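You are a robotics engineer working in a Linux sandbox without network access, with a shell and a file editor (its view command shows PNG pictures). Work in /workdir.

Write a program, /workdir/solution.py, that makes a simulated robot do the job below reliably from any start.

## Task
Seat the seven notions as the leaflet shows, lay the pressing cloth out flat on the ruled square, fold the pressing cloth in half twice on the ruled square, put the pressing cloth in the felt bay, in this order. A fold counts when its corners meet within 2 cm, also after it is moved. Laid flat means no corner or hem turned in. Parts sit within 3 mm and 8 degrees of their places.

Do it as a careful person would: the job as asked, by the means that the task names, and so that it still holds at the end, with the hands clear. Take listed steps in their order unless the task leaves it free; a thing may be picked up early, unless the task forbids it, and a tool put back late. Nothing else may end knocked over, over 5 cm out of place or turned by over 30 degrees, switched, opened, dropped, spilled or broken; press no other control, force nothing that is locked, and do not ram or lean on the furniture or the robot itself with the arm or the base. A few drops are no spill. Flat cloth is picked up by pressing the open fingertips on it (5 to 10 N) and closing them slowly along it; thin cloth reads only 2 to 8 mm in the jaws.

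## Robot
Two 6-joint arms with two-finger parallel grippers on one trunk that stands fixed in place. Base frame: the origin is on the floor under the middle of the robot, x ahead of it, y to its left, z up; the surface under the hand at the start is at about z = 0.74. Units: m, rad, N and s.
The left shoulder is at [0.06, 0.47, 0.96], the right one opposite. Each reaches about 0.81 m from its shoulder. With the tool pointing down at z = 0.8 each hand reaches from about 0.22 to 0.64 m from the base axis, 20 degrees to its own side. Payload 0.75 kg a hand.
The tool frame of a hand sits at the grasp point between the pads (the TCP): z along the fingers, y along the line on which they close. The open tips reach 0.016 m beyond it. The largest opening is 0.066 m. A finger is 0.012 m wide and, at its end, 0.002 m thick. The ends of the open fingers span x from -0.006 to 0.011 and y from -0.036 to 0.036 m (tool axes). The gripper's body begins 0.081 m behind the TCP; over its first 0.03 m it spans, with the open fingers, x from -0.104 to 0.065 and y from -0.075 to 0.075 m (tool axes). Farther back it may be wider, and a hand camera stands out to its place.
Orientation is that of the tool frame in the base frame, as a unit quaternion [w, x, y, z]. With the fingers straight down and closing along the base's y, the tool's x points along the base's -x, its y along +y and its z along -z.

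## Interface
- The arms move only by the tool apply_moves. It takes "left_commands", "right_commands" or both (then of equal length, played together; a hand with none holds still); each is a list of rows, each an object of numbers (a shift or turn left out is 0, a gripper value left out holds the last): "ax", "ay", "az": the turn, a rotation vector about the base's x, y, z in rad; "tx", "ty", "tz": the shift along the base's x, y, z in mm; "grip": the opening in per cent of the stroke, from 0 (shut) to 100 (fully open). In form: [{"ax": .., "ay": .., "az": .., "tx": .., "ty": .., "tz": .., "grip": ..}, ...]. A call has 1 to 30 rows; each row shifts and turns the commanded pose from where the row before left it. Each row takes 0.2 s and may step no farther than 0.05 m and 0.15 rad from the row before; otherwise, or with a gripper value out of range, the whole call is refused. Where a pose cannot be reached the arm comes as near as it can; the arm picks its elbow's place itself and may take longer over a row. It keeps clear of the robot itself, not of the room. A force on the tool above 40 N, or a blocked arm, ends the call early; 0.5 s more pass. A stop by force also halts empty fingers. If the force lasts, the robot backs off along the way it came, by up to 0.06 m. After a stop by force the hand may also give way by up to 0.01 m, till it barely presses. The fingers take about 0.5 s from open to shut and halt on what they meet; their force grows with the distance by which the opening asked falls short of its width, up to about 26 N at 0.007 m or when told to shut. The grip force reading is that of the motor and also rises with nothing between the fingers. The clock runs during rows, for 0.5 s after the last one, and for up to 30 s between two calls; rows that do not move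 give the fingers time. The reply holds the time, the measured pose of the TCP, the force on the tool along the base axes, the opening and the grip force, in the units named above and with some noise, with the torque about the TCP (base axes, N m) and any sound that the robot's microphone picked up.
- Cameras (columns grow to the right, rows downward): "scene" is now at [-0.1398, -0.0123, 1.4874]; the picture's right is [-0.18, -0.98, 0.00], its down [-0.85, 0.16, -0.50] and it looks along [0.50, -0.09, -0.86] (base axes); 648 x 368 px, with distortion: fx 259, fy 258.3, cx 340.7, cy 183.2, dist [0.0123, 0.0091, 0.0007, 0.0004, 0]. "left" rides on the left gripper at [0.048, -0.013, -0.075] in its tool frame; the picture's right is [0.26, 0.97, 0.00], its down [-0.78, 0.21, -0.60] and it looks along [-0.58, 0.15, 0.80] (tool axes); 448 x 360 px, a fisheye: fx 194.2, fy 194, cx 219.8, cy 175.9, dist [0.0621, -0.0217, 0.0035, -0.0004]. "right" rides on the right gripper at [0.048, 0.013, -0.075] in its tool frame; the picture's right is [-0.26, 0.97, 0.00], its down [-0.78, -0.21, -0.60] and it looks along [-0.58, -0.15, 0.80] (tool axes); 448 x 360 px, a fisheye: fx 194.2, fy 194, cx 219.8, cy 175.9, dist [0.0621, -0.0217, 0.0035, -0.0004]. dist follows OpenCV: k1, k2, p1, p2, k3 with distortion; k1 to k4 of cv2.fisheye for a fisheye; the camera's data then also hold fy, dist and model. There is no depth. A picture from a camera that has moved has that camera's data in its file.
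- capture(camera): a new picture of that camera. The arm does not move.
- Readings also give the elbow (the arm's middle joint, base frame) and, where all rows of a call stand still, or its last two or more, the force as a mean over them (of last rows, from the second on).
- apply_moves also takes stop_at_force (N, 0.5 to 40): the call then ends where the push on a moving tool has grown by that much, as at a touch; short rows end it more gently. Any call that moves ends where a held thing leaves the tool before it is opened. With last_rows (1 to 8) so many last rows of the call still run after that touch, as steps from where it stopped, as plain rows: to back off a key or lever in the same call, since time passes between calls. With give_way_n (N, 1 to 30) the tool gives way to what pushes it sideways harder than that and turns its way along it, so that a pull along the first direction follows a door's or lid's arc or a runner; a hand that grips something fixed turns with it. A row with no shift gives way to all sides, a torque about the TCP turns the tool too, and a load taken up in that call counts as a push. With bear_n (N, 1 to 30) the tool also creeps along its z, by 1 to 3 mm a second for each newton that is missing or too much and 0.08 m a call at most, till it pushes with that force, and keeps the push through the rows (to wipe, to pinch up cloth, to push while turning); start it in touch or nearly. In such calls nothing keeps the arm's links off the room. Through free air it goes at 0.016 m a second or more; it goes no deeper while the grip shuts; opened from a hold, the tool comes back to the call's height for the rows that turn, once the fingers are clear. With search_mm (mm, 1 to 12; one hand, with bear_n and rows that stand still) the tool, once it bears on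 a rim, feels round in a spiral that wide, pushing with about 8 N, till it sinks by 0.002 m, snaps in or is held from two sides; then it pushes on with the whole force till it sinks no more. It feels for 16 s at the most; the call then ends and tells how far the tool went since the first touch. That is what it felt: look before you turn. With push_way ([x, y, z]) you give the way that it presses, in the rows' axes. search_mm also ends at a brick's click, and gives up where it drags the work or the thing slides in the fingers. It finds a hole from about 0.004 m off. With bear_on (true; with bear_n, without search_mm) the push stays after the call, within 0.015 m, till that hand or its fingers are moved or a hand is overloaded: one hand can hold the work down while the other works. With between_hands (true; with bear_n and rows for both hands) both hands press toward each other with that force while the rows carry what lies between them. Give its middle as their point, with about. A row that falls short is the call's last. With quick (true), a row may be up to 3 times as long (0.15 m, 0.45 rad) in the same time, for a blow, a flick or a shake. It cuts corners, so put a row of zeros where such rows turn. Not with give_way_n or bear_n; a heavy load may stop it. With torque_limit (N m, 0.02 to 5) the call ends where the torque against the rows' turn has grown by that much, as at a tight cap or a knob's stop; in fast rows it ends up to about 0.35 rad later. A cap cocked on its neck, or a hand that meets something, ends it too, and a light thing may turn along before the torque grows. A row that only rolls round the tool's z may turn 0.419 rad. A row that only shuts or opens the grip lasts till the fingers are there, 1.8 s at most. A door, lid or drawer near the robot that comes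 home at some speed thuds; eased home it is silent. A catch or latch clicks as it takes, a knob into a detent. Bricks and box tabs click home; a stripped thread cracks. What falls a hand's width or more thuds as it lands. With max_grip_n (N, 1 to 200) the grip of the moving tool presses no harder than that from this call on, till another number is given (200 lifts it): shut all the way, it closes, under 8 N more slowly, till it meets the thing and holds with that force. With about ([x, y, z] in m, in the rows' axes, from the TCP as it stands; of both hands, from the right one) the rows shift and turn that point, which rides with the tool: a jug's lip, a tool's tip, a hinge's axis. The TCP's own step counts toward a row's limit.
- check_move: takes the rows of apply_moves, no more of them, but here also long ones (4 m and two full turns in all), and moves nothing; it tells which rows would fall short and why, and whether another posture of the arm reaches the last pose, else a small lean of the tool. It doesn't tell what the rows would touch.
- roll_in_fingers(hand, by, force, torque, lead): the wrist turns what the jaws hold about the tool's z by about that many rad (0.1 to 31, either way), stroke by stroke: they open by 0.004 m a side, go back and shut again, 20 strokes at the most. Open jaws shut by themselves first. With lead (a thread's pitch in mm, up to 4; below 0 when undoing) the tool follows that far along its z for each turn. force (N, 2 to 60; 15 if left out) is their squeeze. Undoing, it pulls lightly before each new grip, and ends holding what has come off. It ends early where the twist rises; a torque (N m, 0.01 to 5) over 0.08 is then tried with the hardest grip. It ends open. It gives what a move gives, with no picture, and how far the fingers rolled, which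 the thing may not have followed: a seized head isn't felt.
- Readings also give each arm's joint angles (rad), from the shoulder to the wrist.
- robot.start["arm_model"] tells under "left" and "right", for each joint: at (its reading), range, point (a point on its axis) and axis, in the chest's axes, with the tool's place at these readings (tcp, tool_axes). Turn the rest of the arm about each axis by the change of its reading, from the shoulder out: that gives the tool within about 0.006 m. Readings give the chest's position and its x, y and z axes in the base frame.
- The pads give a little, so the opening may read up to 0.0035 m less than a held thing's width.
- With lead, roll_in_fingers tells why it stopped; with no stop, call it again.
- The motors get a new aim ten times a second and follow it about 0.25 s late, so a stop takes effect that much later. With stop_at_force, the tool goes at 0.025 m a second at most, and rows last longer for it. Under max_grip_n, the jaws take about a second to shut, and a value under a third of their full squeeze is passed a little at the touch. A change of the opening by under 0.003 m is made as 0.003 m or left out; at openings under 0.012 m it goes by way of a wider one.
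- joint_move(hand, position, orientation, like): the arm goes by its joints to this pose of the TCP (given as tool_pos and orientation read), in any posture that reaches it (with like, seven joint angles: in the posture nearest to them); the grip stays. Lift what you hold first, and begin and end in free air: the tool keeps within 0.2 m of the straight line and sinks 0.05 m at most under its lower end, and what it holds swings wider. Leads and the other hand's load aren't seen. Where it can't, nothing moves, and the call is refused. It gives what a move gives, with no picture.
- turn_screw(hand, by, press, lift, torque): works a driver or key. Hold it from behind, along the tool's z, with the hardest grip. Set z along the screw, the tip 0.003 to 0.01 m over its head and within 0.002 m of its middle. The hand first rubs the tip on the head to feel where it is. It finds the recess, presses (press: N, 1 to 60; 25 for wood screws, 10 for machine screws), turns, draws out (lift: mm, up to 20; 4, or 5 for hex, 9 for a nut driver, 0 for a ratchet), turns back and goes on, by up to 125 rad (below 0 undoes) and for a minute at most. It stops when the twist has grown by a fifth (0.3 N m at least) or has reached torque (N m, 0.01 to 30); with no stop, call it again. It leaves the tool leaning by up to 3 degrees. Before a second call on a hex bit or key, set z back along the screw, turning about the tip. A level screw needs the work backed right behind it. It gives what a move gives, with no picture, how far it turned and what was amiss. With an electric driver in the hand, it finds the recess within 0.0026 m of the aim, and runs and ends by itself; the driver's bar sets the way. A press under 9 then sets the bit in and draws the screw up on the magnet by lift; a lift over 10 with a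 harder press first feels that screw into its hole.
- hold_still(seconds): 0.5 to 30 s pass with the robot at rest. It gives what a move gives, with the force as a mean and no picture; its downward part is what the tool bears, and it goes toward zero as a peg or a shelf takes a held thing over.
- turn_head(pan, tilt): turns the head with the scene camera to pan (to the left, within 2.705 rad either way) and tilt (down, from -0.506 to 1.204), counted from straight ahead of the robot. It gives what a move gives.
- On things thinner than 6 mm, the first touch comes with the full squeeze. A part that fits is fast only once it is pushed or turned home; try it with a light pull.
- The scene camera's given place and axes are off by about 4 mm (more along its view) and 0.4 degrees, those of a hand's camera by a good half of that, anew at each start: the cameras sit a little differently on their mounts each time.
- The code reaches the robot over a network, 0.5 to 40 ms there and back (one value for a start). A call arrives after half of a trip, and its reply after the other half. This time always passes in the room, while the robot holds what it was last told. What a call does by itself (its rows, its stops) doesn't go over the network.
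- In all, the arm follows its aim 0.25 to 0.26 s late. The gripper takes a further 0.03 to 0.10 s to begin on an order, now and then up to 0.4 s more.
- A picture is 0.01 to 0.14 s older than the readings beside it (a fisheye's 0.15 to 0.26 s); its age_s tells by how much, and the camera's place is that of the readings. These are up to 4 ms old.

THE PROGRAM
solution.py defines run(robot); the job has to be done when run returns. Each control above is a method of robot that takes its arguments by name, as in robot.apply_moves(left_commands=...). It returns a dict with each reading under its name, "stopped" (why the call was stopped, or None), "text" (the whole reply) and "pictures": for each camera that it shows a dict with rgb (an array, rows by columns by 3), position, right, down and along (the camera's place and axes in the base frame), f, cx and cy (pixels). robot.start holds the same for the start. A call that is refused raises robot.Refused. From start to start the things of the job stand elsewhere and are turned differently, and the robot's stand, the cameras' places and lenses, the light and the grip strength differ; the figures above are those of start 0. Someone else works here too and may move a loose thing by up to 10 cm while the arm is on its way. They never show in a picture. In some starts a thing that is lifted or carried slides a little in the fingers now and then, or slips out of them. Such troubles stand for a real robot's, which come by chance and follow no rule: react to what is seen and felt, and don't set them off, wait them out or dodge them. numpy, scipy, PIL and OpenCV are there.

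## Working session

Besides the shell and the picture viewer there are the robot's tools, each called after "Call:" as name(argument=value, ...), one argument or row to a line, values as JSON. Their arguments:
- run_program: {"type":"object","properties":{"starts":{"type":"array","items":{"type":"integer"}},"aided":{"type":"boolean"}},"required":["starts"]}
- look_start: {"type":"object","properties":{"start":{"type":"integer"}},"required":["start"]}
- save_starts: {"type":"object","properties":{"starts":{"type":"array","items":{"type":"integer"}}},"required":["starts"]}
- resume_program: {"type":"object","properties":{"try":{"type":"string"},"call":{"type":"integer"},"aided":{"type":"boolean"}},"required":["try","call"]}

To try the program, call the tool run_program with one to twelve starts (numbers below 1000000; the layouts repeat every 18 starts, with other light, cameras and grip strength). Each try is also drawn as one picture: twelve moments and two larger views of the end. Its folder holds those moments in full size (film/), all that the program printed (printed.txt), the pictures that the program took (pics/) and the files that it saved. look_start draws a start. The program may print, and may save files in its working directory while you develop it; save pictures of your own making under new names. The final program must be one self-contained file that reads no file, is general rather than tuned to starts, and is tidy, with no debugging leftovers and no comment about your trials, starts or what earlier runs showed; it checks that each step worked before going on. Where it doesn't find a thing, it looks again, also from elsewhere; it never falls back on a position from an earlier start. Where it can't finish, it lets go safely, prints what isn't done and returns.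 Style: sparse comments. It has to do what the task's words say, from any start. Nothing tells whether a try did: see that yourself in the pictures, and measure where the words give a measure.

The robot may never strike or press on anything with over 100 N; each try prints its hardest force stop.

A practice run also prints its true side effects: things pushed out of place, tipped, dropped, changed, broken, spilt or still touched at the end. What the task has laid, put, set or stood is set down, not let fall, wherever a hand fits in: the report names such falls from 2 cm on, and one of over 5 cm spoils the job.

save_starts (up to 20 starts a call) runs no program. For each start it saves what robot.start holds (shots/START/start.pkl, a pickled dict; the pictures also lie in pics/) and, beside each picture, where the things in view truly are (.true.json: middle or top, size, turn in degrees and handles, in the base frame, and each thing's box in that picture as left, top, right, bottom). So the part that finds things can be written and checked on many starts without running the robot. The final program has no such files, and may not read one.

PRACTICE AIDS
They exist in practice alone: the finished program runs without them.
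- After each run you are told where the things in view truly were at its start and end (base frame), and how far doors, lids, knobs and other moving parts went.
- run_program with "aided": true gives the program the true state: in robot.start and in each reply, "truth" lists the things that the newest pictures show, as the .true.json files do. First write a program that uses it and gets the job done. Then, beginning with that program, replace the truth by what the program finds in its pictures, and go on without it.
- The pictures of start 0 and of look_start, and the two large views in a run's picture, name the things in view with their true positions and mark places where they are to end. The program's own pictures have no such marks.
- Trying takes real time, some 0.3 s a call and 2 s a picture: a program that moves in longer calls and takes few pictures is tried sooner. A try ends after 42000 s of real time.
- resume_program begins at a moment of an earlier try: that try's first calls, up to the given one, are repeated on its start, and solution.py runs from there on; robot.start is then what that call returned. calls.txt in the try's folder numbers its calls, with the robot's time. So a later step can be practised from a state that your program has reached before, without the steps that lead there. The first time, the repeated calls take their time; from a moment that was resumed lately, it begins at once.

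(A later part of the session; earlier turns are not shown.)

```bash
cd /workdir && cat src/h_fold.py; cat e40.py; cat common.py; cat p.sh x.sh
```

```text
SHORT = 0.002
DROP = 0.02
RL = 0.3
PEEL = (0.8, 0.5, -0.02)


def apart(poses, width=0.0):
    a, b = poses.values()
    return min(clearance(a, width, hand_solids(b)), clearance(b, width, hand_solids(a)))


def tips_at(points, yaws):
    """Poses with the fingertips at these points that lean just enough to reach them and to keep the hands apart."""
    for extra in np.arange(0, 0.7, 0.04):
        poses = {}
        for arm, p in points.items():
            x, y = arm.lean_to_reach(p + UP * 0.012, REACH + 0.005)
            y = -arm.side * max(-arm.side * y, extra if arm.side > 0 else extra / 2)
            R = tool_axes(yaws[arm], [x - 0.25 * np.clip((0.27 - p[0]) / 0.04, 0, 1), y])
            poses[arm] = Pose(p - R @ [0, 0, TIP], R)
        if apart(poses, 0.02) > 0.018:
            break
    return poses


def tip_of(arm):
    return arm.pose([0, 0, TIP])


def fold_axes(arm, corner):
    """At a near corner: the way along the side hem and the way along the near hem."""
    return corner.hems[::-arm.side]


def closer_look(rig, arm, corner, within=0.04):
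    return corner.moved_to(ClothMap(look_on_mat(rig, arm), rig.mat, 0.001).tip(corner, within))


class Grip:
    """How a hand takes a near corner to a far one.

    Its middle is depth from the near hem and inset from the side; its jaws are skewed against the hem;
    it ends short of the far hem.
    """

    def __init__(self, arm, near, far, depth, inset, skew, opening, short, reverse=False):
        self.arm, self.near, self.far, self.reverse = arm, near, far, reverse
        self.depth, self.inset, self.skew, self.opening, self.short = depth, inset, skew, opening, short
        self.ahead, self.across = near.hems[::-arm.side]

    def closing(self, part=0.0):
        return turn(UP * self.arm.side * self.skew * (1 - 2 * np.clip(part, 0, 1))) @ self.ahead

    def facing(self):
        return -1 if self.reverse else 1

    def yaw(self, part=0.0):
        return bearing(self.closing(part)) - self.arm.side * self.facing() * np.pi / 2

    def place(self, part=0.0):
        start = self.near.p + self.depth * self.ahead + self.inset * self.across
        end = self.far.p + np.array([self.inset, self.short]) @ self.far.hems[::-self.arm.side]
        return start + (end - start) * part

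    def pose(self, least_lean=0.0):
        for lean in np.arange(least_lean, 0.72, 0.03):
            pose = touching(self.place(), self.yaw(), self.facing() * lean)
            if self.arm.reaches(pose):
                break
        return pose

    def aim(self, rig):
        hover(rig, {self.arm: self.pose()})
        seen = ClothMap(look_on_mat(rig, self.arm), rig.mat, 0.001).square_corner(self.near, 0.012)
        if seen is not None and length(seen.p - self.near.p) < 0.02:
            self.near = Corner(seen.p, self.near.hems)


class Fold:
    """Takes the near hem in both hands and lays it on the far one."""

    def __init__(self, rig, corners, left, right):
        self.rig = rig
        self.grips = [Grip(rig.left, corners[0], corners[3], *left), Grip(rig.right, corners[1], corners[2], *right)]

    def at(self, part, height, opening=0.0):
        return tips_at({grip.arm: grip.place(part) + UP * height + grip.closing(part) * opening / 2 for grip in self.grips},
                       {grip.arm: grip.yaw(part) for grip in self.grips})

    def carry(self, *stations):
        poses = [self.at(*station) for station in stations]
        return self.rig.move({arm: [station[arm] for station in poses] for arm in self.rig.arms}, 0.012)

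    def peel(self):
        """The left hand curls the hem up against the right one's pressing finger, so that all layers stand in its jaws."""
        left, pinning = self.rig.left, self.grips[1]
        pin = tip_of(pinning.arm) + pinning.closing() * pinning.opening / 2
        span, (yaw, lean), route = tip_of(left) - pin, yaw_and_lean(left.pose.R), []
        for t in (0.3, 0.65, 1):
            rise_by, R = PEEL[1] * np.sqrt(t), tool_axes(yaw, lean + ([0, -0.6] - lean) * t)
            p = pin + length(span) * (1 + PEEL[2] * t) * (np.cos(rise_by) * heading(bearing(span) - PEEL[0] * t) + UP * np.sin(rise_by))
            route.append(Pose(p - R @ [0, 0, TIP], R))
        self.rig.move({left: route}, 0.009)

    def take(self, layered):
        rig = self.rig
        for grip in self.grips:
            arm = grip.arm
            grip.aim(rig)
            if not press(rig, {arm: grip.pose()}, {arm: grip.opening}):
                return False
            if layered and arm is rig.right:
                self.peel()
            shut_slowly(rig, arm)
            if layered and arm is rig.left:
                R = tool_axes(grip.yaw(0.25), [0, -0.55])
                rig.move({arm: Pose(grip.place() + UP * 0.012 - R @ [0, 0, TIP], R)}, 0.009)
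        if not all(holds_cloth(arm) for arm in rig.arms):
            return False
        self.carry((0.22, 0.07), (0.45, 0.115))
        rig.pause()
        cloth = ClothMap(rig.scene(), rig.mat)
        for grip in self.grips:
            grip.far = grip.far.moved_to(cloth.tip(grip.far, 0.045))
        spots = [grip.near.p + 0.02 * grip.near.inward for grip in self.grips]
        left_behind = sample(cloth.mask.astype(np.float32), cloth.plan.index(spots)).max() > 0.5
        return all(holds_cloth(arm) for arm in rig.arms) and not left_behind

    def put_back(self):
        if max(tip_of(arm)[2] for arm in self.rig.arms) > TABLE + 0.02:
            self.carry((0.1, 0.04), (0, 0.012), (-0.05, 0.01))
        self.rig.let_go(self.rig.arms, 0.03)
        lift(self.rig, *self.rig.arms)

    def lay(self):
        rig = self.rig
        self.carry((0.55, 0.115), (0.72, 0.08))
        for grip in self.grips:
            grip.far = closer_look(rig, grip.arm, grip.far, 0.045)
        self.carry((0.88, 0.05), (1, DROP + 0.008), (1, DROP))
        rig.settle(self.at(1, DROP), 0.0015, 3)
        held = all(holds_cloth(arm) for arm in rig.arms)
        widths = np.array([0.006, 0.012, 0.018, 0.024, 0.024])
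        poses = [self.at(1, DROP, width) for width in widths]
        rig.play({arm: [station[arm] for station in poses] for arm in rig.arms}, dict.fromkeys(rig.arms, widths))
        rig.let_go(rig.arms, 0.024)
        lift(rig, *rig.arms)
        return held


def fold_in_half(rig, tries, layered):
    for left, right in tries:
        corners = survey(rig).sheet()
        if corners is None:
            return False
        fold = Fold(rig, corners, left, right)
        if fold.take(layered):
            return fold.lay()
        fold.put_back()
    return False


def turn_strip(rig, corners, goal):
    """Turns the once folded cloth a quarter turn under two fingertips, so that its fold lies on the left."""
    centre = np.mean([corner.p for corner in corners], 0)
    angle = wrap(bearing(rig.mat.R[:, 0]) - bearing(corners[0].p + corners[3].p - corners[1].p - corners[2].p))
    paths = {}
    for arm, corner, middle in zip(rig.arms, corners, (0.6, 0.2)):
        spot = corner.p + np.array([0.04, 0.035]) @ fold_axes(arm, corner)
        paths[arm] = [fingertip(arm, centre + (goal - centre) * min(1, 1.6 * t) + turn(UP * angle * t) @ (spot - centre) * (1 + 0.02 * min(1, 4 * t)),
                                arm.outward(spot) + angle * (t - middle)) for t in np.linspace(0, 1, 28)]
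    return draw_along(rig, paths)
def body(robot):
    rig,L,R=resume(robot); m=rig.mat
    loud_tips()
    _p=Fold.peel
    def peel(s): _p(s); print("apart",apart({a:a.pose for a in rig.arms},0.03)); keep('held',rig.look(R)); DEV('mid peel')
    Fold.peel=peel
    _l=lift
    def l(*a,**k): keep('held',rig.look(R)); DEV('mid open'); _l(*a,**k)
    globals()['lift']=l
    _s=Rig.settle
    def st(s,g,w=0.001,t=8):
        r=_s(s,g,w,t)
        if t==3: keep('held',rig.look(R)); DEV('mid down'); print([mm(tip_of(a)) for a in rig.arms])
        return r
    Rig.settle=st
    print(fold_in_half(rig,TRIES,True))
    rig.park(L); Rig.settle=_s; closeup(rig,R,own(rig,0),'held folded')
    DEV('laid'); gaps(rig); mark(rig,'folded')
import sys
_scene=Rig.scene; _lom=look_on_mat
def _tag(): 
    f=sys._getframe(2)
    return f.f_code.co_name+'<'+f.f_back.f_code.co_name
def _s(rig):
    v=_scene(rig); keep('scene '+_tag(),v); return v
Rig.scene=_s
def look_on_mat(rig,arm):
    v=_lom(rig,arm); keep(arm.name[0].upper()+' '+_tag(),v,sure=v.sure); return v
def DEV(tag,cams=''):
    keep(tag,_scene(RIG)); t=SPY.truth.get('pressing cloth')
    for a in RIG.arms:
        if a.name[0] in cams: keep(a.name[0].upper()+' '+tag,RIG.look(a))
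    if t: print(SPY.n,tag,(1e3*(np.array(t['own_corners'])-SPY.truth['ruled square']['top'])).round().astype(int).tolist(),t['lies_open'],t['top_z'],[a.width for a in RIG.arms])
def resume(robot):
    rig=Rig(robot); restore(rig,STATE); _scene(rig)
    return rig,rig.left,rig.right
def begin(robot):
    rig=Rig(robot); L,R=rig.arms
    rig.park(L,R); calibrate_scene(rig); calibrate_arm(rig,R); rig.park(R); calibrate_arm(rig,L); mark(rig,'calibrated')
    return rig,L,R
def run(robot): devrun(robot,body)
_pinch=pinch; PICS=False
def pinch(rig,poses,*a,**k):
    r=_pinch(rig,poses,*a,**k)
    for arm,pose in poses.items():
        y,l=yaw_and_lean(pose.R)
        print(SPY.n,'pinch',arm.name,(1e3*rig.mat.local(pose([0,0,TIP]))).round(),'yaw',round(np.degrees(y)),'lean',round(np.degrees(length(l))),'drift',(1e3*(arm.pose.p-pose.p)).round(),'w',arm.width,r)
        if PICS: keep(arm.name[0].upper()+' pinched',rig.look(arm))
    return r
def tip_pose(arm,p,yaw=None,margin=0.0):
    lean=arm.lean_to_reach(p+UP*TIP,REACH-margin)
    R=tool_axes(arm.outward(p) if yaw is None else yaw,lean)
    return Pose(p-R@[0.001,0,TIP]+UP*0.005*np.sin(length(lean)),R)
def put(rig,arm,pose,load,width=0.0):
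    rig.move({arm:[arm.pose.shifted(UP*np.clip(0.82-arm.pose.p[2],0,1)),pose.shifted(UP*0.06),pose.shifted(UP*0.025)]},0.03,{arm:width})
    rig.settle({arm:pose.shifted(UP*0.025)},0.002,3)
    rig.play({arm:[pose.shifted(UP*z) for z in (0.018,0.01,0.004,0.001,0,0)]},loads=np.array([0,0,0,0,0.5,1])*load)
def closeup(rig,arm,p,tag):
    pose=arm.over(at_height(p,0.82)-0.02*heading(arm.outward(p)))
    rig.go(arm,[arm.pose.shifted(UP*np.clip(0.82-arm.pose.p[2],0,1)),pose],width=OPENING,within=0.01); v=look_on_mat(rig,arm); LOG[-1]['tag']=tag; LOG[-1]['spot']=p
    t=SPY.truth['pressing cloth']; C=(1e3*(np.array(t['own_corners'])-SPY.truth['ruled square']['top'])).round().astype(int)
    print(SPY.n,tag,C[np.argmin(length(C-1e3*rig.mat.local(p)))].tolist(),t['lies_open'])
def wipe(rig,arm,a,b,load,width=0.0,yaw=None):
    put(rig,arm,tip_pose(arm,a,yaw),load,width)
    n=int(length(b-a)/0.006)
    ok=rig.play({arm:[tip_pose(arm,p,yaw) for p in np.linspace(a,b,n)]},loads=load)
    rig.move({arm:arm.pose.shifted(UP*0.05)},0.02)
def flick(rig,arm,a,out,yaw,load=4):
    put(rig,arm,tip_pose(arm,a,yaw),load,0.014)
    w=np.linspace(0.014,0.066,12)
    rig.play({arm:[tip_pose(arm,a+out*(x-0.014)/2,yaw) for x in w]},{arm:w},loads=load)
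    rig.move({arm:arm.pose.shifted(UP*0.05)},0.02)
def own(rig,i=None):
    C=np.array(SPY.truth['pressing cloth']['own_corners'])-SPY.truth['ruled square']['top']+rig.mat.p
    return C if i is None else C[i]
def sides(rig):
    C=own(rig); return (1e3*length((C-np.roll(C,-1,0))[:,:2])).round().tolist()
WATCH=set()
def watch(name,cams=''):
    f=globals()[name]
    def g(*a,**k):
        r=f(*a,**k); DEV('mid '+name,cams)
        print('      tips',[(1e3*RIG.mat.local(tip_of(x))).round().astype(int).tolist() for x in RIG.arms]); return r
    globals()[name]=g
_tip=ClothMap.tip
def loud_tips():
    def t(s,c,w):
        r=_tip(s,c,w)
        if s.view.fisheye: print('   tip',None if r is None else (1e3*s.mat.local(r)[:2]).round().tolist(),s.view.sure)
        return r
    ClothMap.tip=t
def gaps(rig):
    C=own(rig); print('gaps',{f'{i}{j}':(round(1e3*length((C[i]-C[j])[:2])),round(1e3*length(C[i]-C[j]))) for i,j in itertools.combinations(range(4),2) if length(C[i]-C[j])<0.12})
def mm(p): return (1e3*RIG.mat.local(p)).round().astype(int).tolist()
def loud_loads():
    f=Rig.play
    def g(s,paths,grips=None,loads=0.0,**k):
        r=f(s,paths,grips,loads,**k)
        if np.any(loads):
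            print('   load',[(a.name[0],mm(P[0]([0,0,TIP])),mm(P[-1]([0,0,TIP])),(1e3*(tip_of(a)-P[-1]([0,0,TIP]))).round(1).tolist(),a.force.tolist()) for a,P in paths.items()])
        return r
    Rig.play=g
def watchm(cls,name,cams=''):
    f=getattr(cls,name)
    def g(*a,**k):
        r=f(*a,**k); DEV('mid '+name,cams)
        print('      tips',[mm(tip_of(x)) for x in RIG.arms],r); return r
    setattr(cls,name,g)
_sq=ClothMap.square_corner
def loud_square():
    def t(s,*a):
        r=_sq(s,*a)
        if s.view.fisheye: print('   square',mm(a[0].p)[:2],None if r is None else (mm(r.p)[:2],mm(r.tip)[:2]),s.view.sure)
        return r
    ClothMap.square_corner=t
#!/bin/bash
# p.sh eN.py RUN 'params'
cd /workdir; (echo "$3"; cat $1) > ep.py; ./x.sh ep.py $2
#!/bin/bash
cd /workdir; cat common.py $1 > e.py; python3 build.py e.py $2
```

```bash
cd /workdir && cat devhook.py | head -80; cat hw.py both.sh; ls runs | tail -12; cat build.py
```

```text
import pickle, traceback, time
np.set_printoptions(precision=4,suppress=True,linewidth=170)
LOG=[]; RIG=None
_init=Rig.__init__
def _spy_init(s,r):
    global RIG
    _init(s,r); RIG=s
Rig.__init__=_spy_init
class Spy:
    def __init__(s,r): s.r=r; s.start=r.start; s.Refused=r.Refused; s.n=0; s.truth={}; s.note(r.start); s.clock=0
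    def note(s,rep):
        for t in rep.get('truth',None) or []: s.truth[t['name']]=t
    def __getattr__(s,k):
        f=getattr(s.r,k)
        def g(**kw):
            rep=f(**kw); s.n+=1; s.note(rep); s.clock=rep.get('clock',s.clock)
            if k!='check_move' and (rep['stopped'] or 'out of reach' in rep['text']):
                print('   [call',s.n,'stop]',rep['stopped'],[l[:150] for l in rep['text'].split('\n') if 'out of reach' in l])
            if 'sound' in rep['text'] or 'heard' in rep['text']: print('   [call',s.n,']',[l[:150] for l in rep['text'].split('\n') if 'sound' in l or 'heard' in l])
            return rep
        return g
def keep(tag,view,**extra):
    v=copy.copy(view); d=dict(tag=tag,scale=0.85,mat=None if RIG is None or RIG.mat is None else (RIG.mat.p,RIG.mat.R),call=SPY.n,jpg=cv2.imencode('.png',np.clip(v.rgb*0.85,0,255).round().astype(np.uint8))[1].tobytes(),p=v.pose.p,R=v.pose.R,focal=v.focal,centre=v.centre,dist=v.dist,fisheye=v.fisheye,truth=copy.deepcopy(SPY.truth),**extra)
    if hasattr(v,'mount'): d['mount']=(v.mount.p,v.mount.R)
    LOG.append(d)
def state(rig):
    return dict(mat=(rig.mat.p.tolist(),rig.mat.R.tolist()),fix=(rig.scene_fix.p.tolist(),rig.scene_fix.R.tolist()),gains={k:v.tolist() for k,v in rig.gains.items()},arms=[(a.errors.tolist(),a.doubt.tolist(),a.mount_error.tolist()) for a in rig.arms])
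def restore(rig,s):
    rig.mat=Pose(*s['mat']); rig.scene_fix=Pose(*s['fix']); rig.gains.update({k:np.array(v) for k,v in s.get('gains',{}).items()})
    for a,(e,d,m) in zip(rig.arms,s['arms']): a.errors=np.array(e); a.doubt=np.array(d); a.mount_error=np.array(m); a.pose=a.true(a.q)
STATES={}
def mark(rig,tag):
    STATES[SPY.n]=state(rig); print('== call',SPY.n,'t',SPY.clock,tag)
def devrun(robot,body):
    global SPY
    SPY=Spy(robot)
    try: body(SPY)
    except Exception: print(traceback.format_exc()[-1500:])
    pickle.dump((LOG,STATES),open('log.pkl','wb'))
from dev import *
V=[v for r in sys.argv[1].split(',') for v in views(r) if v.fisheye and v.tag.startswith(tuple(sys.argv[2].split(',')))]
if len(sys.argv)>3: V=eval('V['+sys.argv[3]+']')
show('a',montage([label(big(upright(v)[120:,90:370],1.3),f'{v.call} {v.tag}') for v in V],4,1.0))
#!/bin/bash
# both.sh RUN zs-slice
cd /workdir; python3 cu.py $1 : 4; cp view/a.png view/b.png; python3 zs.py $1 ${2:-:} 5; python3 - <<'P'
import cv2, numpy as np
a,b=cv2.imread('/workdir/view/a.png'),cv2.imread('/workdir/view/b.png')
a=cv2.resize(a,None,fx=0.7,fy=0.7); w=max(a.shape[1],b.shape[1])
cv2.imwrite('/workdir/view/a.png',np.vstack([cv2.copyMakeBorder(x,0,0,0,w-x.shape[1],0) for x in (a,b)]))
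P
051_start3
052_start3
053_start3
054_start3
055_start3
056_start3
057_start3
058_start3
059_start3
060_start3
061_start3
062_start3
import sys, glob, pickle
src="\n\n".join(open(f).read() for f in sorted(glob.glob('/workdir/src/*.py')))
if len(sys.argv)>1:
    src+="\n\n"+open('/workdir/devhook.py').read()+"\n\n"
    if len(sys.argv)>2:
        S=pickle.load(open(glob.glob(f'/workdir/runs/{sys.argv[2]}*/log.pkl')[0],'rb'))[1]
        src+="STATE="+repr(S[max(S)])+"\n"
    src+=open(sys.argv[1]).read()
open('/workdir/solution.py','w').write(src)
compile(src,'solution','exec')
```

```bash
cd /workdir && cat > e41.py <<'E'
def body(robot):
    rig,L,R=resume(robot); m=rig.mat
    DEV('start'); C=own(rig)
    closed=np.array([C[:,0].mean()-0.148,0,0])
    mid=at_height(C.mean(0),TABLE)+np.array([-0.148+FROM,0,0])
    print('mid',mm(mid))
    for lean in np.arange(0,0.7,0.03):
        pose=touching(mid,0.0,lean)
        if R.reaches(pose): break
    print('lean',lean)
    hover(rig,{R:pose},W)
    above=pose.shifted(UP*0.008); rig.move({R:[pose.shifted(UP*0.03),above]},0.02,{R:W}); rig.settle({R:above},0.0015,4)
    rig.play({R:[pose.shifted(UP*z) for z in (0.005,0.002,0,0,0)]},loads=np.array([0,0,0,0.5,1])*F)
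    if not rig.grip({R:0.0},ROWS): rig.grip({R:0.0},4)
    DEV('shut','r')
    rig.move({R:R.pose.shifted(UP*0.04)},0.008); DEV('up 40','r')
    rig.move({R:R.pose.shifted(UP*0.06)},0.01); DEV('up 100','r')
    rig.move({R:R.pose.shifted(UP*0.06)},0.01); DEV('up 160','r')
E
./p.sh e41.py 052 'FROM=0.075;W=0.066;F=8;ROWS=14'
```

```text
(no output)
```

Call:
resume_program(
  try="052_start3",
  call=251,
  aided=true,
)

```text
start 3: the program ran to its end; ended at 448 s after 23 calls; force stops 0; side effects: visit cloth is still touched; picture: runs/063_start3/film.png
truly, at the start (base frame, m): blue cotton reel middle [0.334, 0.115, 0.764], turned -46.0 degrees; red cotton reel middle [0.315, 0.236, 0.764], turned -20.0 degrees; black cotton reel middle [0.345, 0.179, 0.764], turned -22.0 degrees; tailors thimble middle [0.392, 0.263, 0.755], turned -48.0 degrees; round tape measure middle [0.455, 0.065, 0.751], turned -150.0 degrees; little pincushion middle [0.266, 0.125, 0.763], turned 104.0 degrees; chalk pen middle [0.252, 0.062, 0.776], turned -48.0 degrees; pressing cloth middle [0.52, 0.241, 0.756], its own corners [[0.473, 0.346, 0.741], [0.46, 0.2, 0.74], [0.578, 0.187, 0.741], [0.589, 0.336, 0.741]], 30% lying open; ruled square top [0.4, -0.18, 0.74], turned -90.0 degrees; felt bay top [0.475, -0.515, 0.748], turned -90.0 degrees; pink notions tray middle [0.312, 0.165, 0.746], turned -90.0 degrees; leaflet middle [0.701, -0.163, 0.873], turned -93.0 degrees; wooden fitting tray middle [0.41, -0.515, 0.758], turned -90.0 degrees
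truly, at the end (base frame, m): blue cotton reel middle [0.334, 0.115, 0.764], turned -46.0 degrees; red cotton reel middle [0.315, 0.236, 0.764], turned -20.0 degrees; black cotton reel middle [0.345, 0.179, 0.764], turned -22.0 degrees; tailors thimble middle [0.392, 0.263, 0.755], turned -48.0 degrees; round tape measure middle [0.439, 0.031, 0.751], turned 166.0 degrees; little pincushion middle [0.266, 0.125, 0.763], turned 104.0 degrees; chalk pen middle [0.252, 0.062, 0.776], turned -48.0 degrees; pressing cloth middle [0.45, -0.187, 0.844], its own corners [[0.511, -0.179, 0.757], [0.512, -0.175, 0.779], [0.494, -0.215, 0.762], [0.495, -0.187, 0.762]], 10% lying open; ruled square top [0.4, -0.18, 0.74], turned -90.0 degrees; felt bay top [0.475, -0.515, 0.748], turned -90.0 degrees; leaflet middle [0.701, -0.163, 0.873], turned -93.0 degrees; wooden fitting tray middle [0.41, -0.515, 0.758], turned -90.0 degrees; pink notions tray middle [0.312, 0.165, 0.746], turned -90.0 degrees
2 start [[130, 145, 4], [131, 129, 1], [104, -142, 29], [129, -154, 1]] 0.5 0.769 [0.0303, 0.0299]
mid [51, -5, 0]
lean 0.0
11 shut [[125, 129, 4], [124, 105, 2], [72, -120, 30], [99, -135, 1]] 0.4 0.781 [0.0303, 0.0031]
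15 up 40 [[121, 115, 3], [121, 92, 2], [85, -122, 27], [99, -130, 1]] 0.37 0.811 [0.0303, 0.0027]
19 up 100 [[118, 58, 4], [119, 37, 1], [92, -82, 1], [95, -79, 1]] 0.22 0.864 [0.0303, 0.0027]
23 up 160 [[110, 0, 17], [111, 5, 39], [94, -35, 22], [94, -7, 21]] 0.1 0.922 [0.0303, 0.0027]
```

```bash
cd /workdir && cat zs.py cu.py dev.py | head -90
```

```text
from dev import *
# zoomed scene views: zs.py RUNS [slice] [cols]
V=[v for r in sys.argv[1].split(',') for v in views(r) if not v.fisheye and not v.tag.startswith('scene')]
if len(sys.argv)>2: V=eval('V['+sys.argv[2]+']')
ims=[]
for v in V:
    t=v.truth['pressing cloth']; off=v.mat.p-v.truth['ruled square']['top']
    uv=v.project(np.array(t['own_corners'])+off); c=((uv.max(0)+uv.min(0))/2).astype(int); r=int(max(60,np.ptp(uv,axis=0).max()/2+15))
    o=np.maximum(c-r,0); S=460/(2*r); im=big(v.rgb[o[1]:o[1]+2*r,o[0]:o[0]+2*r],S)
    dots(im,uv-o,S,r=2.5)
    ims.append(label(im,f'{v.call} {v.tag} {t["lies_open"]}'))
show('a',montage(ims,int(sys.argv[3]) if len(sys.argv)>3 else 4,1.0))
from dev import *
V=[v for r in sys.argv[1].split(',') for v in views(r) if hasattr(v,'spot') or v.tag.startswith('laid')]
if len(sys.argv)>2: V=eval('V['+sys.argv[2]+']')
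ims=[]
for v in V:
    t=v.truth['pressing cloth']; off=v.mat.p-v.truth['ruled square']['top']
    c,r=(v.spot,0.08) if hasattr(v,'spot') else (v.mat.p,0.21)
    P=Plan(c[0]+np.array([-r,r]),c[1]+np.array([-r,r]),r/200); im=np.clip(P.draw(v)[::-1,::-1],0,255).astype(np.uint8).copy()
    dots(im,np.array(im.shape[1::-1])-1-P.index(v.on_level(v.project(np.array(t['own_corners'])+off),TABLE)),1,r=2.5)
    ims.append(label(im,f'{v.call} {v.tag} {t["lies_open"]}'))
show('a',montage(ims,int(sys.argv[3]) if len(sys.argv)>3 else 4,1.0))
import glob, pickle, json, sys
def source(parts=None):
    return "\n\n".join(open(f).read() for f in sorted(glob.glob('/workdir/src/*.py')) if parts is None or f.split('/')[-1][0] in parts)
exec(compile(source(),'merged','exec'))
open('/workdir/view/merged.py','w').write(source())
from mont import montage
np.set_printoptions(precision=4,suppress=True,linewidth=170)
def loadpic(f):
    p=json.load(open(f[:-4]+'.json')); p['rgb']=cv2.imread(f)[:,:,::-1].copy(); return p
def show(f,rgb): cv2.imwrite('/workdir/view/'+f+'.png',np.ascontiguousarray(np.clip(rgb,0,255).astype(np.uint8)[:,:,::-1]))
def truth(s):
    t={}
    for c in ['scene','left','right']:
        for th in json.load(open(f'/workdir/shots/{s}/pics/000_{c}.true.json'))['things']: t[th['name']]=th
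    return t
def shot(s): return pickle.load(open(f'/workdir/shots/{s}/start.pkl','rb'))
def qR(q): return Rotation.from_quat([q[1],q[2],q[3],q[0]]).as_matrix()
def big(rgb,S): return cv2.resize(np.clip(rgb,0,255).astype(np.uint8),None,fx=S,fy=S,interpolation=cv2.INTER_CUBIC)
def dots(im,uv,S,col=(255,0,0),r=1):
    for u in np.reshape(uv,(-1,2)):
        if np.all(abs(u)<5000): cv2.circle(im,tuple((((u+0.5)*S-0.5)*16).astype(int)),int(r*16),col,-1,cv2.LINE_AA,4)
def views(run):
    L,S=pickle.load(open(glob.glob(f'/workdir/runs/{run}*/log.pkl')[0],'rb')); out=[]
    for d in L:
        v=View.__new__(View); v.rgb=cv2.imdecode(np.frombuffer(d['jpg'],np.uint8),1).astype(np.float32)/d.get('scale',1); v.pose=Pose(d['p'],d['R'])
        for k in d:
            if k not in ('p','R','jpg'): setattr(v,k,d[k])
        if 'mount' in d: v.mount=Pose(*d['mount'])
        v.mat=Pose(*d['mat']) if d.get('mat') else Pose(*S[max(S)]['mat']) if S else None
        out.append(v)
    return out
def topview(v,xs,ys,cell,z=TABLE): return Plan(xs,ys,cell,z).draw(v)[::-1,::-1].copy()
def label(im,t):
    im=np.ascontiguousarray(np.clip(im,0,255).astype(np.uint8)); cv2.putText(im,str(t),(3,14),0,0.45,(255,255,0),1); return im
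def upright(v): return v.rgb[::-1,::-1] if v.fisheye else v.rgb
```

```bash
cd /workdir && python3 zs.py 063 : 5; cp view/a.png view/b.png; python3 hw.py 063 R; python3 - <<'P'
import cv2, numpy as np
a,b=cv2.imread('/workdir/view/a.png'),cv2.imread('/workdir/view/b.png')
b=cv2.resize(b,None,fx=0.7,fy=0.7); w=max(a.shape[1],b.shape[1])
cv2.imwrite('/workdir/view/a.png',np.vstack([cv2.copyMakeBorder(x,0,0,0,w-x.shape[1],0) for x in (b,a)]))
P
```

```text
(no output)
```

View /workdir/view/a.png

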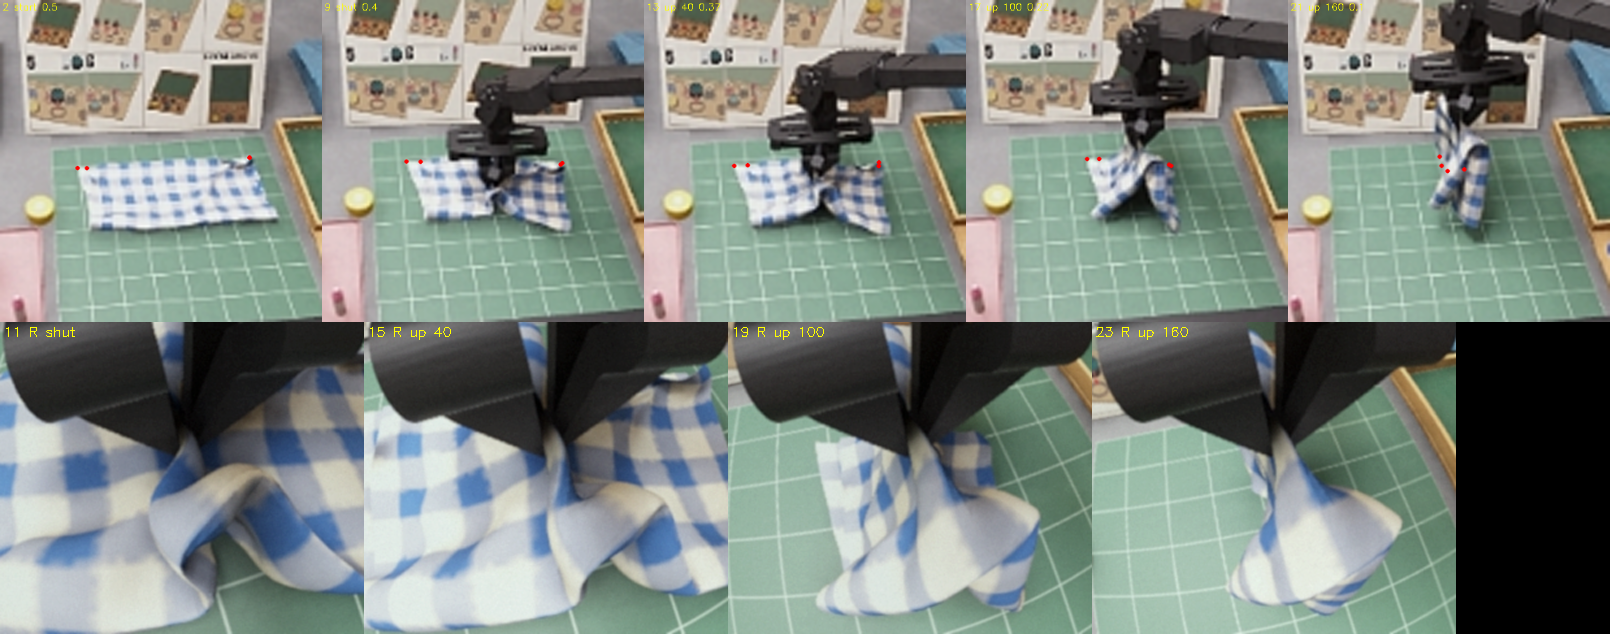

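```bash
cd /workdir && cat > e42.py <<'E'
def crease_poses(rig,points,width):
    """Both hands astride the line through two points, leaning away from each other."""
    yaw=bearing(points[rig.right]-points[rig.left])
    for least in np.arange(0.1,0.7,0.03):
        poses={}
        for arm,p in points.items():
            for lean in np.arange(least,0.7,0.03):
                poses[arm]=touching(p,yaw+(arm.side<0)*np.pi,lean)
                if arm.reaches(poses[arm]): break
        if apart(poses,width)>0.02: break
    return poses
def body(robot):
    rig,L,R=resume(robot); m=rig.mat
    DEV('start'); c=survey(rig).sheet()
    print([mm(k.p)[:2] for k in c],[mm(k.tip)[:2] for k in c])
    a,b=(c[0].p+c[3].p)/2,(c[1].p+c[2].p)/2
    way=unit(b-a); pts={L:at_height(a+way*INS[0],TABLE),R:at_height(b-way*INS[1],TABLE)}
    poses=crease_poses(rig,pts,W)
    print([mm(p) for p in pts.values()],[(np.degrees(yaw_and_lean(p.R)[0]).round(),np.degrees(length(yaw_and_lean(p.R)[1])).round()) for p in poses.values()],apart(poses,W))
    hover(rig,poses,W); keep('held',rig.look(R)); keep('held',rig.look(L))
    press(rig,poses,dict.fromkeys(poses,W))
    if not rig.grip(dict.fromkeys(poses,0.0),12): rig.grip(dict.fromkeys(poses,0.0),4)
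    DEV('shut'); keep('held',rig.look(R))
    ahead=np.cross(UP,way)
    def at(x,z,back=0.0,wide=0.0):
        out={}
        for arm,p in pts.items():
            yaw,lean=yaw_and_lean(poses[arm].R)
            q=p+ahead*x+UP*z-arm.side*way*wide
            for more in np.arange(0,0.6,0.02):
                Rr=tool_axes(yaw,lean+back*ahead[:2]+more*heading(arm.outward(q))[:2])
                out[arm]=Pose(q-Rr@[0,0,TIP],Rr)
                if arm.reaches(out[arm]): break
        return out
    def carry(*S,step=0.012):
        P=[at(*s) for s in S]; return rig.move({arm:[p[arm] for p in P] for arm in pts},step)
    carry((0,0.03),(0,0.1)); DEV('up 100')
    carry((0,0.15),(0.045,0.165)); rig.pause(1); DEV('hanging'); keep('held',rig.look(R))
    carry((0.045,0.145,0.1),(0.015,0.125,0.2),(-0.035,0.075,0.35)); DEV('half down')
    carry((-0.085,0.028,BACK),(-0.11,END,BACK)); DEV('down'); keep('held',rig.look(R))
    rig.let_go(rig.arms,0.03,5); DEV('open')
    rig.move({arm:arm.pose.shifted(UP*0.05-ahead*0.02) for arm in pts},0.012); lift(rig,L,R)
    rig.park(L); closeup(rig,R,own(rig,0),'held folded'); closeup(rig,R,own(rig).mean(0)-[0.06,-0.06,0],'held folded'); rig.park(R)
    DEV('laid'); gaps(rig); mark(rig,'folded')
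E
./p.sh e42.py 053 'INS=(0.018,0.018);W=0.055;BACK=0.45;END=0.012'
cat > v2.sh <<'S'
#!/bin/bash
# v2.sh RUN scene-slice hand-tags
cd /workdir; python3 zs.py $1 ${2:-:} 5; cp view/a.png view/b.png; python3 hw.py $1 ${3:-held}; python3 - <<'P'
import cv2, numpy as np
a,b=cv2.imread('/workdir/view/a.png'),cv2.imread('/workdir/view/b.png')
b=cv2.resize(b,None,fx=0.63,fy=0.63,interpolation=cv2.INTER_AREA); w=max(a.shape[1],b.shape[1])
cv2.imwrite('/workdir/view/a.png',np.vstack([cv2.copyMakeBorder(x,0,0,0,w-x.shape[1],0) for x in (b,a)]))
P
S
chmod +x v2.sh
```

```text
(no output)
```

Call:
resume_program(
  try="053_start3",
  call=265,
  aided=true,
)

```text
start 3: the program ran to its end; ended at 506 s after 47 calls; force stops 0; side effects: none; picture: runs/064_start3/film.png
truly, at the start (base frame, m): blue cotton reel middle [0.334, 0.115, 0.764], turned -46.0 degrees; red cotton reel middle [0.315, 0.236, 0.764], turned -20.0 degrees; black cotton reel middle [0.345, 0.179, 0.764], turned -22.0 degrees; tailors thimble middle [0.392, 0.263, 0.755], turned -48.0 degrees; round tape measure middle [0.455, 0.065, 0.751], turned -150.0 degrees; little pincushion middle [0.266, 0.125, 0.763], turned 104.0 degrees; chalk pen middle [0.252, 0.062, 0.776], turned -48.0 degrees; pressing cloth middle [0.52, 0.241, 0.756], its own corners [[0.473, 0.346, 0.741], [0.46, 0.2, 0.74], [0.578, 0.187, 0.741], [0.589, 0.336, 0.741]], 30% lying open; ruled square top [0.4, -0.18, 0.74], turned -90.0 degrees; felt bay top [0.475, -0.515, 0.748], turned -90.0 degrees; pink notions tray middle [0.312, 0.165, 0.746], turned -90.0 degrees; leaflet middle [0.701, -0.163, 0.873], turned -93.0 degrees; wooden fitting tray middle [0.41, -0.515, 0.758], turned -90.0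 degrees
truly, at the end (base frame, m): blue cotton reel middle [0.334, 0.115, 0.764], turned -46.0 degrees; red cotton reel middle [0.315, 0.236, 0.764], turned -20.0 degrees; black cotton reel middle [0.345, 0.179, 0.764], turned -22.0 degrees; tailors thimble middle [0.392, 0.263, 0.755], turned -48.0 degrees; round tape measure middle [0.439, 0.031, 0.751], turned 166.0 degrees; little pincushion middle [0.266, 0.125, 0.763], turned 104.0 degrees; chalk pen middle [0.252, 0.062, 0.776], turned -48.0 degrees; pressing cloth middle [0.395, -0.078, 0.754], its own corners [[0.496, -0.109, 0.745], [0.466, -0.159, 0.741], [0.439, -0.148, 0.742], [0.445, -0.074, 0.741]], 27% lying open; ruled square top [0.4, -0.18, 0.74], turned -90.0 degrees; felt bay top [0.475, -0.515, 0.748], turned -90.0 degrees; wooden fitting tray middle [0.41, -0.515, 0.758], turned -90.0 degrees; pink notions tray middle [0.312, 0.165, 0.746], turned -90.0 degrees
2 start [[182, 13, 4], [166, 7, 1], [-113, 2, 4], [-118, 2, 1]] 0.5 0.756 [0.0, 0.0]
[[-139, 145], [-113, 5], [180, -1], [176, 152]] [[-131, 141], [-117, 2], [180, -1], [176, 152]]
[[20, 131, 0], [31, 20, 0]] [(np.float64(-85.0), np.float64(28.0)), (np.float64(95.0), np.float64(28.0))] 0.025598939924302132
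   [call 16 stop] stopped in row 11 (right hand): the held thing left the tool; the commanded pose is now the measured one []
18 shut [[180, 43, 4], [153, 22, 1], [-93, 27, 4], [-103, 19, 1]] 0.44 0.768 [0.002, 0.002]
22 up 100 [[125, 42, 3], [87, 15, 1], [-51, 28, 1], [-63, 33, 1]] 0.28 0.848 [0.002, 0.002]
25 hanging [[87, 78, 1], [89, 26, 49], [54, 47, 38], [35, 115, 1]] 0.12 0.93 [0.002, 0.002]
29 half down [[100, 66, 6], [64, 13, 1], [38, 35, 2], [48, 103, 1]] 0.21 0.829 [0.002, 0.002]
   [call 30 stop] None ['right hand out of reach, approached as far as the arm can: row 6 (row 6: joint 6 at its end (1 is at the shoulder); short by 0.009 m and 0.017 rad)']
31 down [[96, 72, 5], [64, 22, 1], [39, 33, 5], [44, 105, 1]] 0.24 0.806 [0.002, 0.002]
35 open [[96, 71, 5], [66, 21, 1], [39, 32, 2], [45, 106, 1]] 0.26 0.788 [0.0303, 0.0303]
42 held folded [96, 71, 5] 0.27
45 held folded [45, 106, 1] 0.27
47 laid [[96, 71, 5], [66, 21, 1], [39, 32, 2], [45, 106, 1]] 0.27 0.785 [0.0303, 0.066]
gaps {'01': (58, 58), '02': (69, 69), '03': (62, 62), '12': (29, 29), '13': (88, 88), '23': (74, 74)}
== call 47 t 505.7 folded
```

```bash
cd /workdir && ./v2.sh 064
```

```text
(no output)
```

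View /workdir/view/a.png

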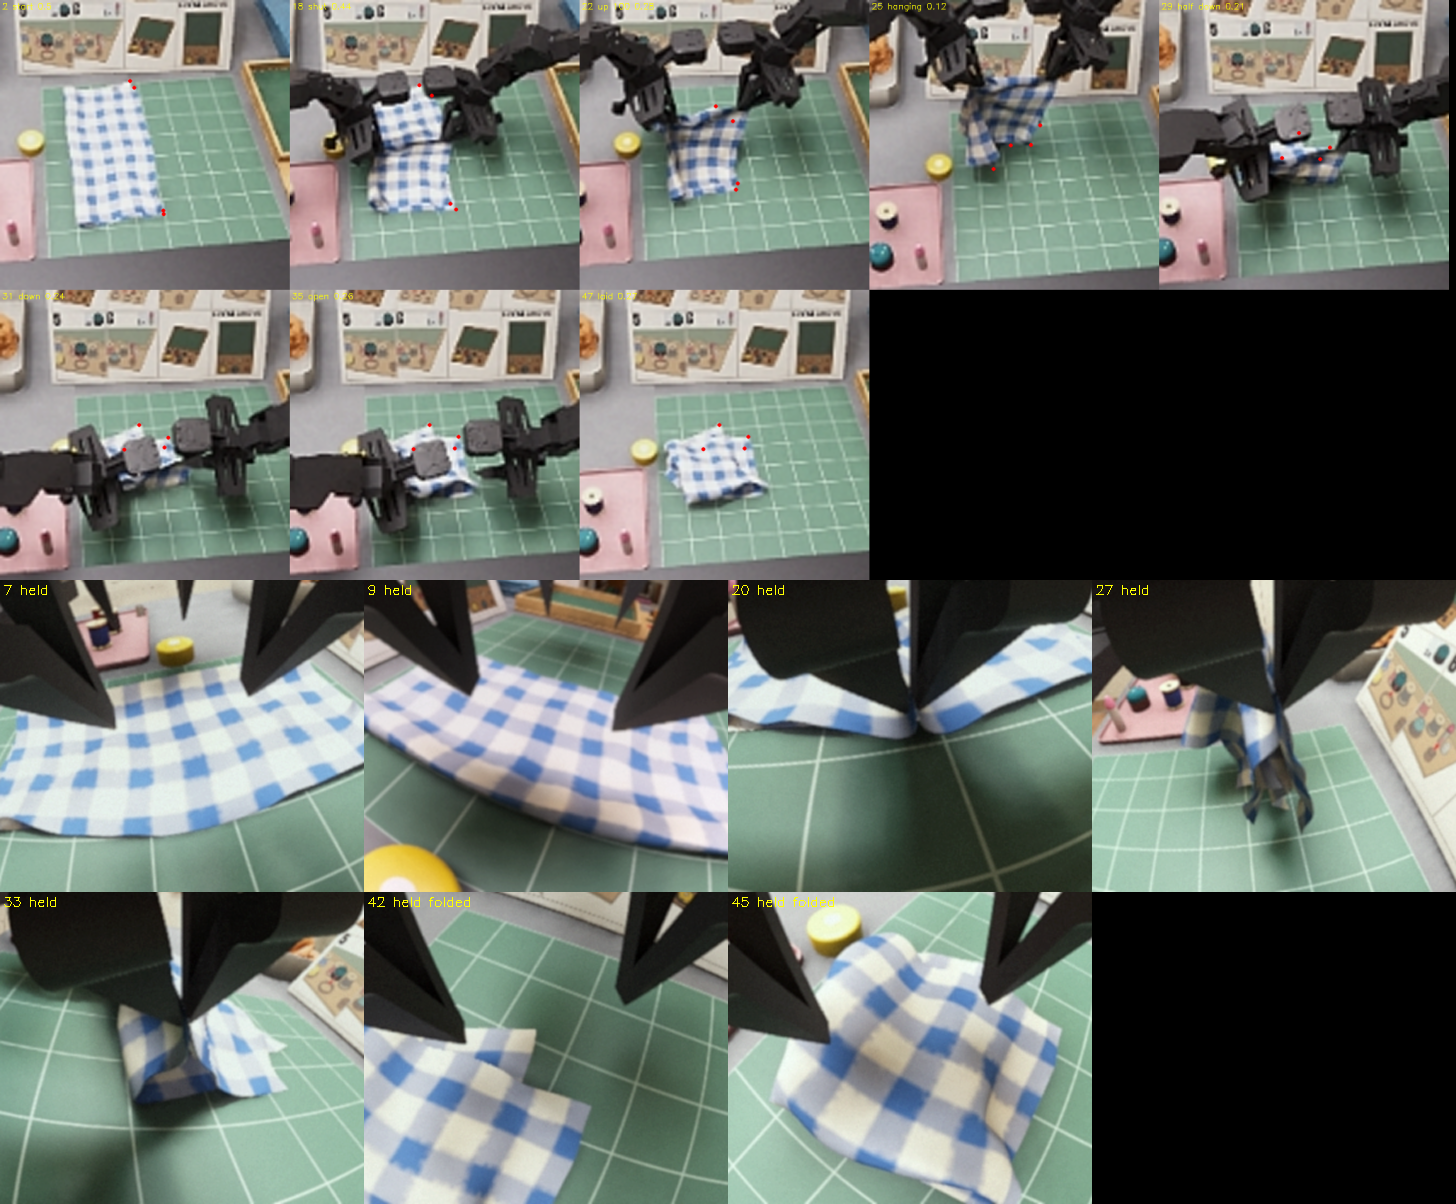

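```bash
cd /workdir && cat >> common.py <<'E'
def pinch_at(rig,poses,W,F,rows=14):
    hover(rig,poses,W)
    above={a:p.shifted(UP*0.008) for a,p in poses.items()}
    rig.move({a:[p.shifted(UP*0.03),p] for a,p in above.items()},0.02,dict.fromkeys(poses,W)); rig.settle(above,0.0015,4)
    rig.play({a:[p.shifted(UP*z) for z in (0.005,0.002,0,0,0)] for a,p in poses.items()},loads=np.array([0,0,0,0.5,1])*F)
    f0=[a.force.tolist() for a in poses]
    if not rig.grip(dict.fromkeys(poses,0.0),rows): rig.grip(dict.fromkeys(poses,0.0),4)
    print('   forces',f0,[a.force.tolist() for a in poses],'drift',[(1e3*(a.pose.p-p.p)).round(1).tolist() for a,p in poses.items()])
E
cat > e43.py <<'E'
def body(robot):
    rig,L,R=resume(robot); m=rig.mat
    for x,ins,W,F,lean,rows in TRIALS:
        DEV('start'); C0=own(rig); y=(C0[1]+(C0[2]-C0[1])*(C0[1,0]-m.p[0]-x)/(C0[1,0]-C0[2,0]))[1]
        pose=touching(np.array([m.p[0]+x,y+ins,TABLE]),np.pi/2,lean)
        pinch_at(rig,{R:pose},W,F,rows)
        DEV('shut'); C1=own(rig); print('  TRIAL',x,ins,W,F,lean,'lower',round(1e3*((C0-C1)[0,0]-(C0-C1)[3,0])),'top',round(1e3*((C0-C1)[1,0]-(C0-C1)[2,0])),'w',R.width)
        rig.move({R:R.pose.shifted(UP*0.02)},0.008); keep('held',rig.look(R))
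        rig.move({R:pose.shifted(UP*0.004)},0.008); rig.play({R:[pose]*2},loads=np.array([0.5,1])*F)
        rig.grip({R:W},10); lift(rig,R)
E
./p.sh e43.py 053 'TRIALS=[(0.025,0.02,0.066,10,0.1,14),(-0.05,0.035,0.066,10,0.0,14),(0.1,0.02,0.066,10,0.5,14)]'
```

```text
(no output)
```

Call:
resume_program(
  try="053_start3",
  call=265,
  aided=true,
)

```text
start 3: the program ran to its end; ended at 518 s after 49 calls; force stops 0; side effects: none; picture: runs/065_start3/film.png
truly, at the start (base frame, m): blue cotton reel middle [0.334, 0.115, 0.764], turned -46.0 degrees; red cotton reel middle [0.315, 0.236, 0.764], turned -20.0 degrees; black cotton reel middle [0.345, 0.179, 0.764], turned -22.0 degrees; tailors thimble middle [0.392, 0.263, 0.755], turned -48.0 degrees; round tape measure middle [0.455, 0.065, 0.751], turned -150.0 degrees; little pincushion middle [0.266, 0.125, 0.763], turned 104.0 degrees; chalk pen middle [0.252, 0.062, 0.776], turned -48.0 degrees; pressing cloth middle [0.52, 0.241, 0.756], its own corners [[0.473, 0.346, 0.741], [0.46, 0.2, 0.74], [0.578, 0.187, 0.741], [0.589, 0.336, 0.741]], 30% lying open; ruled square top [0.4, -0.18, 0.74], turned -90.0 degrees; felt bay top [0.475, -0.515, 0.748], turned -90.0 degrees; pink notions tray middle [0.312, 0.165, 0.746], turned -90.0 degrees; leaflet middle [0.701, -0.163, 0.873], turned -93.0 degrees; wooden fitting tray middle [0.41, -0.515, 0.758], turned -90.0 degrees
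truly, at the end (base frame, m): blue cotton reel middle [0.334, 0.115, 0.764], turned -46.0 degrees; red cotton reel middle [0.315, 0.236, 0.764], turned -20.0 degrees; black cotton reel middle [0.345, 0.179, 0.764], turned -22.0 degrees; tailors thimble middle [0.392, 0.263, 0.755], turned -48.0 degrees; round tape measure middle [0.439, 0.031, 0.751], turned 166.0 degrees; little pincushion middle [0.266, 0.125, 0.763], turned 104.0 degrees; chalk pen middle [0.252, 0.062, 0.776], turned -48.0 degrees; pressing cloth middle [0.413, -0.121, 0.744], its own corners [[0.555, -0.197, 0.745], [0.515, -0.21, 0.741], [0.285, -0.191, 0.742], [0.281, -0.187, 0.741]], 49% lying open; ruled square top [0.4, -0.18, 0.74], turned -90.0 degrees; felt bay top [0.475, -0.515, 0.748], turned -90.0 degrees; leaflet middle [0.701, -0.163, 0.873], turned -93.0 degrees; wooden fitting tray middle [0.41, -0.515, 0.758], turned -90.0 degrees; pink notions tray middle [0.312, 0.165, 0.746], turned -90.0 degrees; folded blue t-shirt middle [0.715, -0.566, 0.75], turned -91.0 degrees; folded blue t-shirt middle [0.705, -0.57, 0.771], turned -89.0 degrees
2 start [[182, 13, 4], [166, 7, 1], [-113, 2, 4], [-118, 2, 1]] 0.5 0.756 [0.0, 0.0]
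   forces [[-1.9, -1.8, 16.0]] [[-4.4, -1.7, 17.5]] drift [[-1.5, 0.7, 2.0]]
10 shut [[158, -13, 4], [125, -21, 1], [-81, -14, 2], [-79, -15, 1]] 0.45 0.768 [0.0, 0.0034]
  TRIAL 0.025 0.02 0.066 10 0.1 lower 63 top 73 w 0.0034
18 start [[180, 1, 4], [148, -11, 1], [-113, 2, 3], [-110, -2, 1]] 0.5 0.76 [0.0, 0.066]
   [call 26 stop] stopped in row 8 (right hand): the held thing left the tool; the commanded pose is now the measured one []
   forces [[1.0, 0.4, 20.3]] [[-2.1, -1.3, 0.2]] drift [[-1.8, 1.7, 2.5]]
28 shut [[160, -9, 4], [128, -20, 1], [-86, -2, 1], [-104, 2, 1]] 0.46 0.772 [0.0, 0.0024]
  TRIAL -0.05 0.035 0.066 10 0.0 lower 26 top 47 w 0.0024
36 start [[156, -11, 4], [125, -21, 1], [-118, -4, 1], [-122, 0, 1]] 0.5 0.769 [0.0, 0.066]
   forces [[-3.8, -1.8, 17.2]] [[0.1, 0.9, 13.7]] drift [[2.3, 2.1, 1.6]]
42 shut [[127, -17, 5], [104, -13, 3], [-116, -11, 1], [-120, -7, 1]] 0.47 0.77 [0.0, 0.002]
  TRIAL 0.1 0.02 0.066 10 0.5 lower 31 top 23 w 0.002
```

```bash
cd /workdir && ./v2.sh 065 1:
```

```text
(no output)
```

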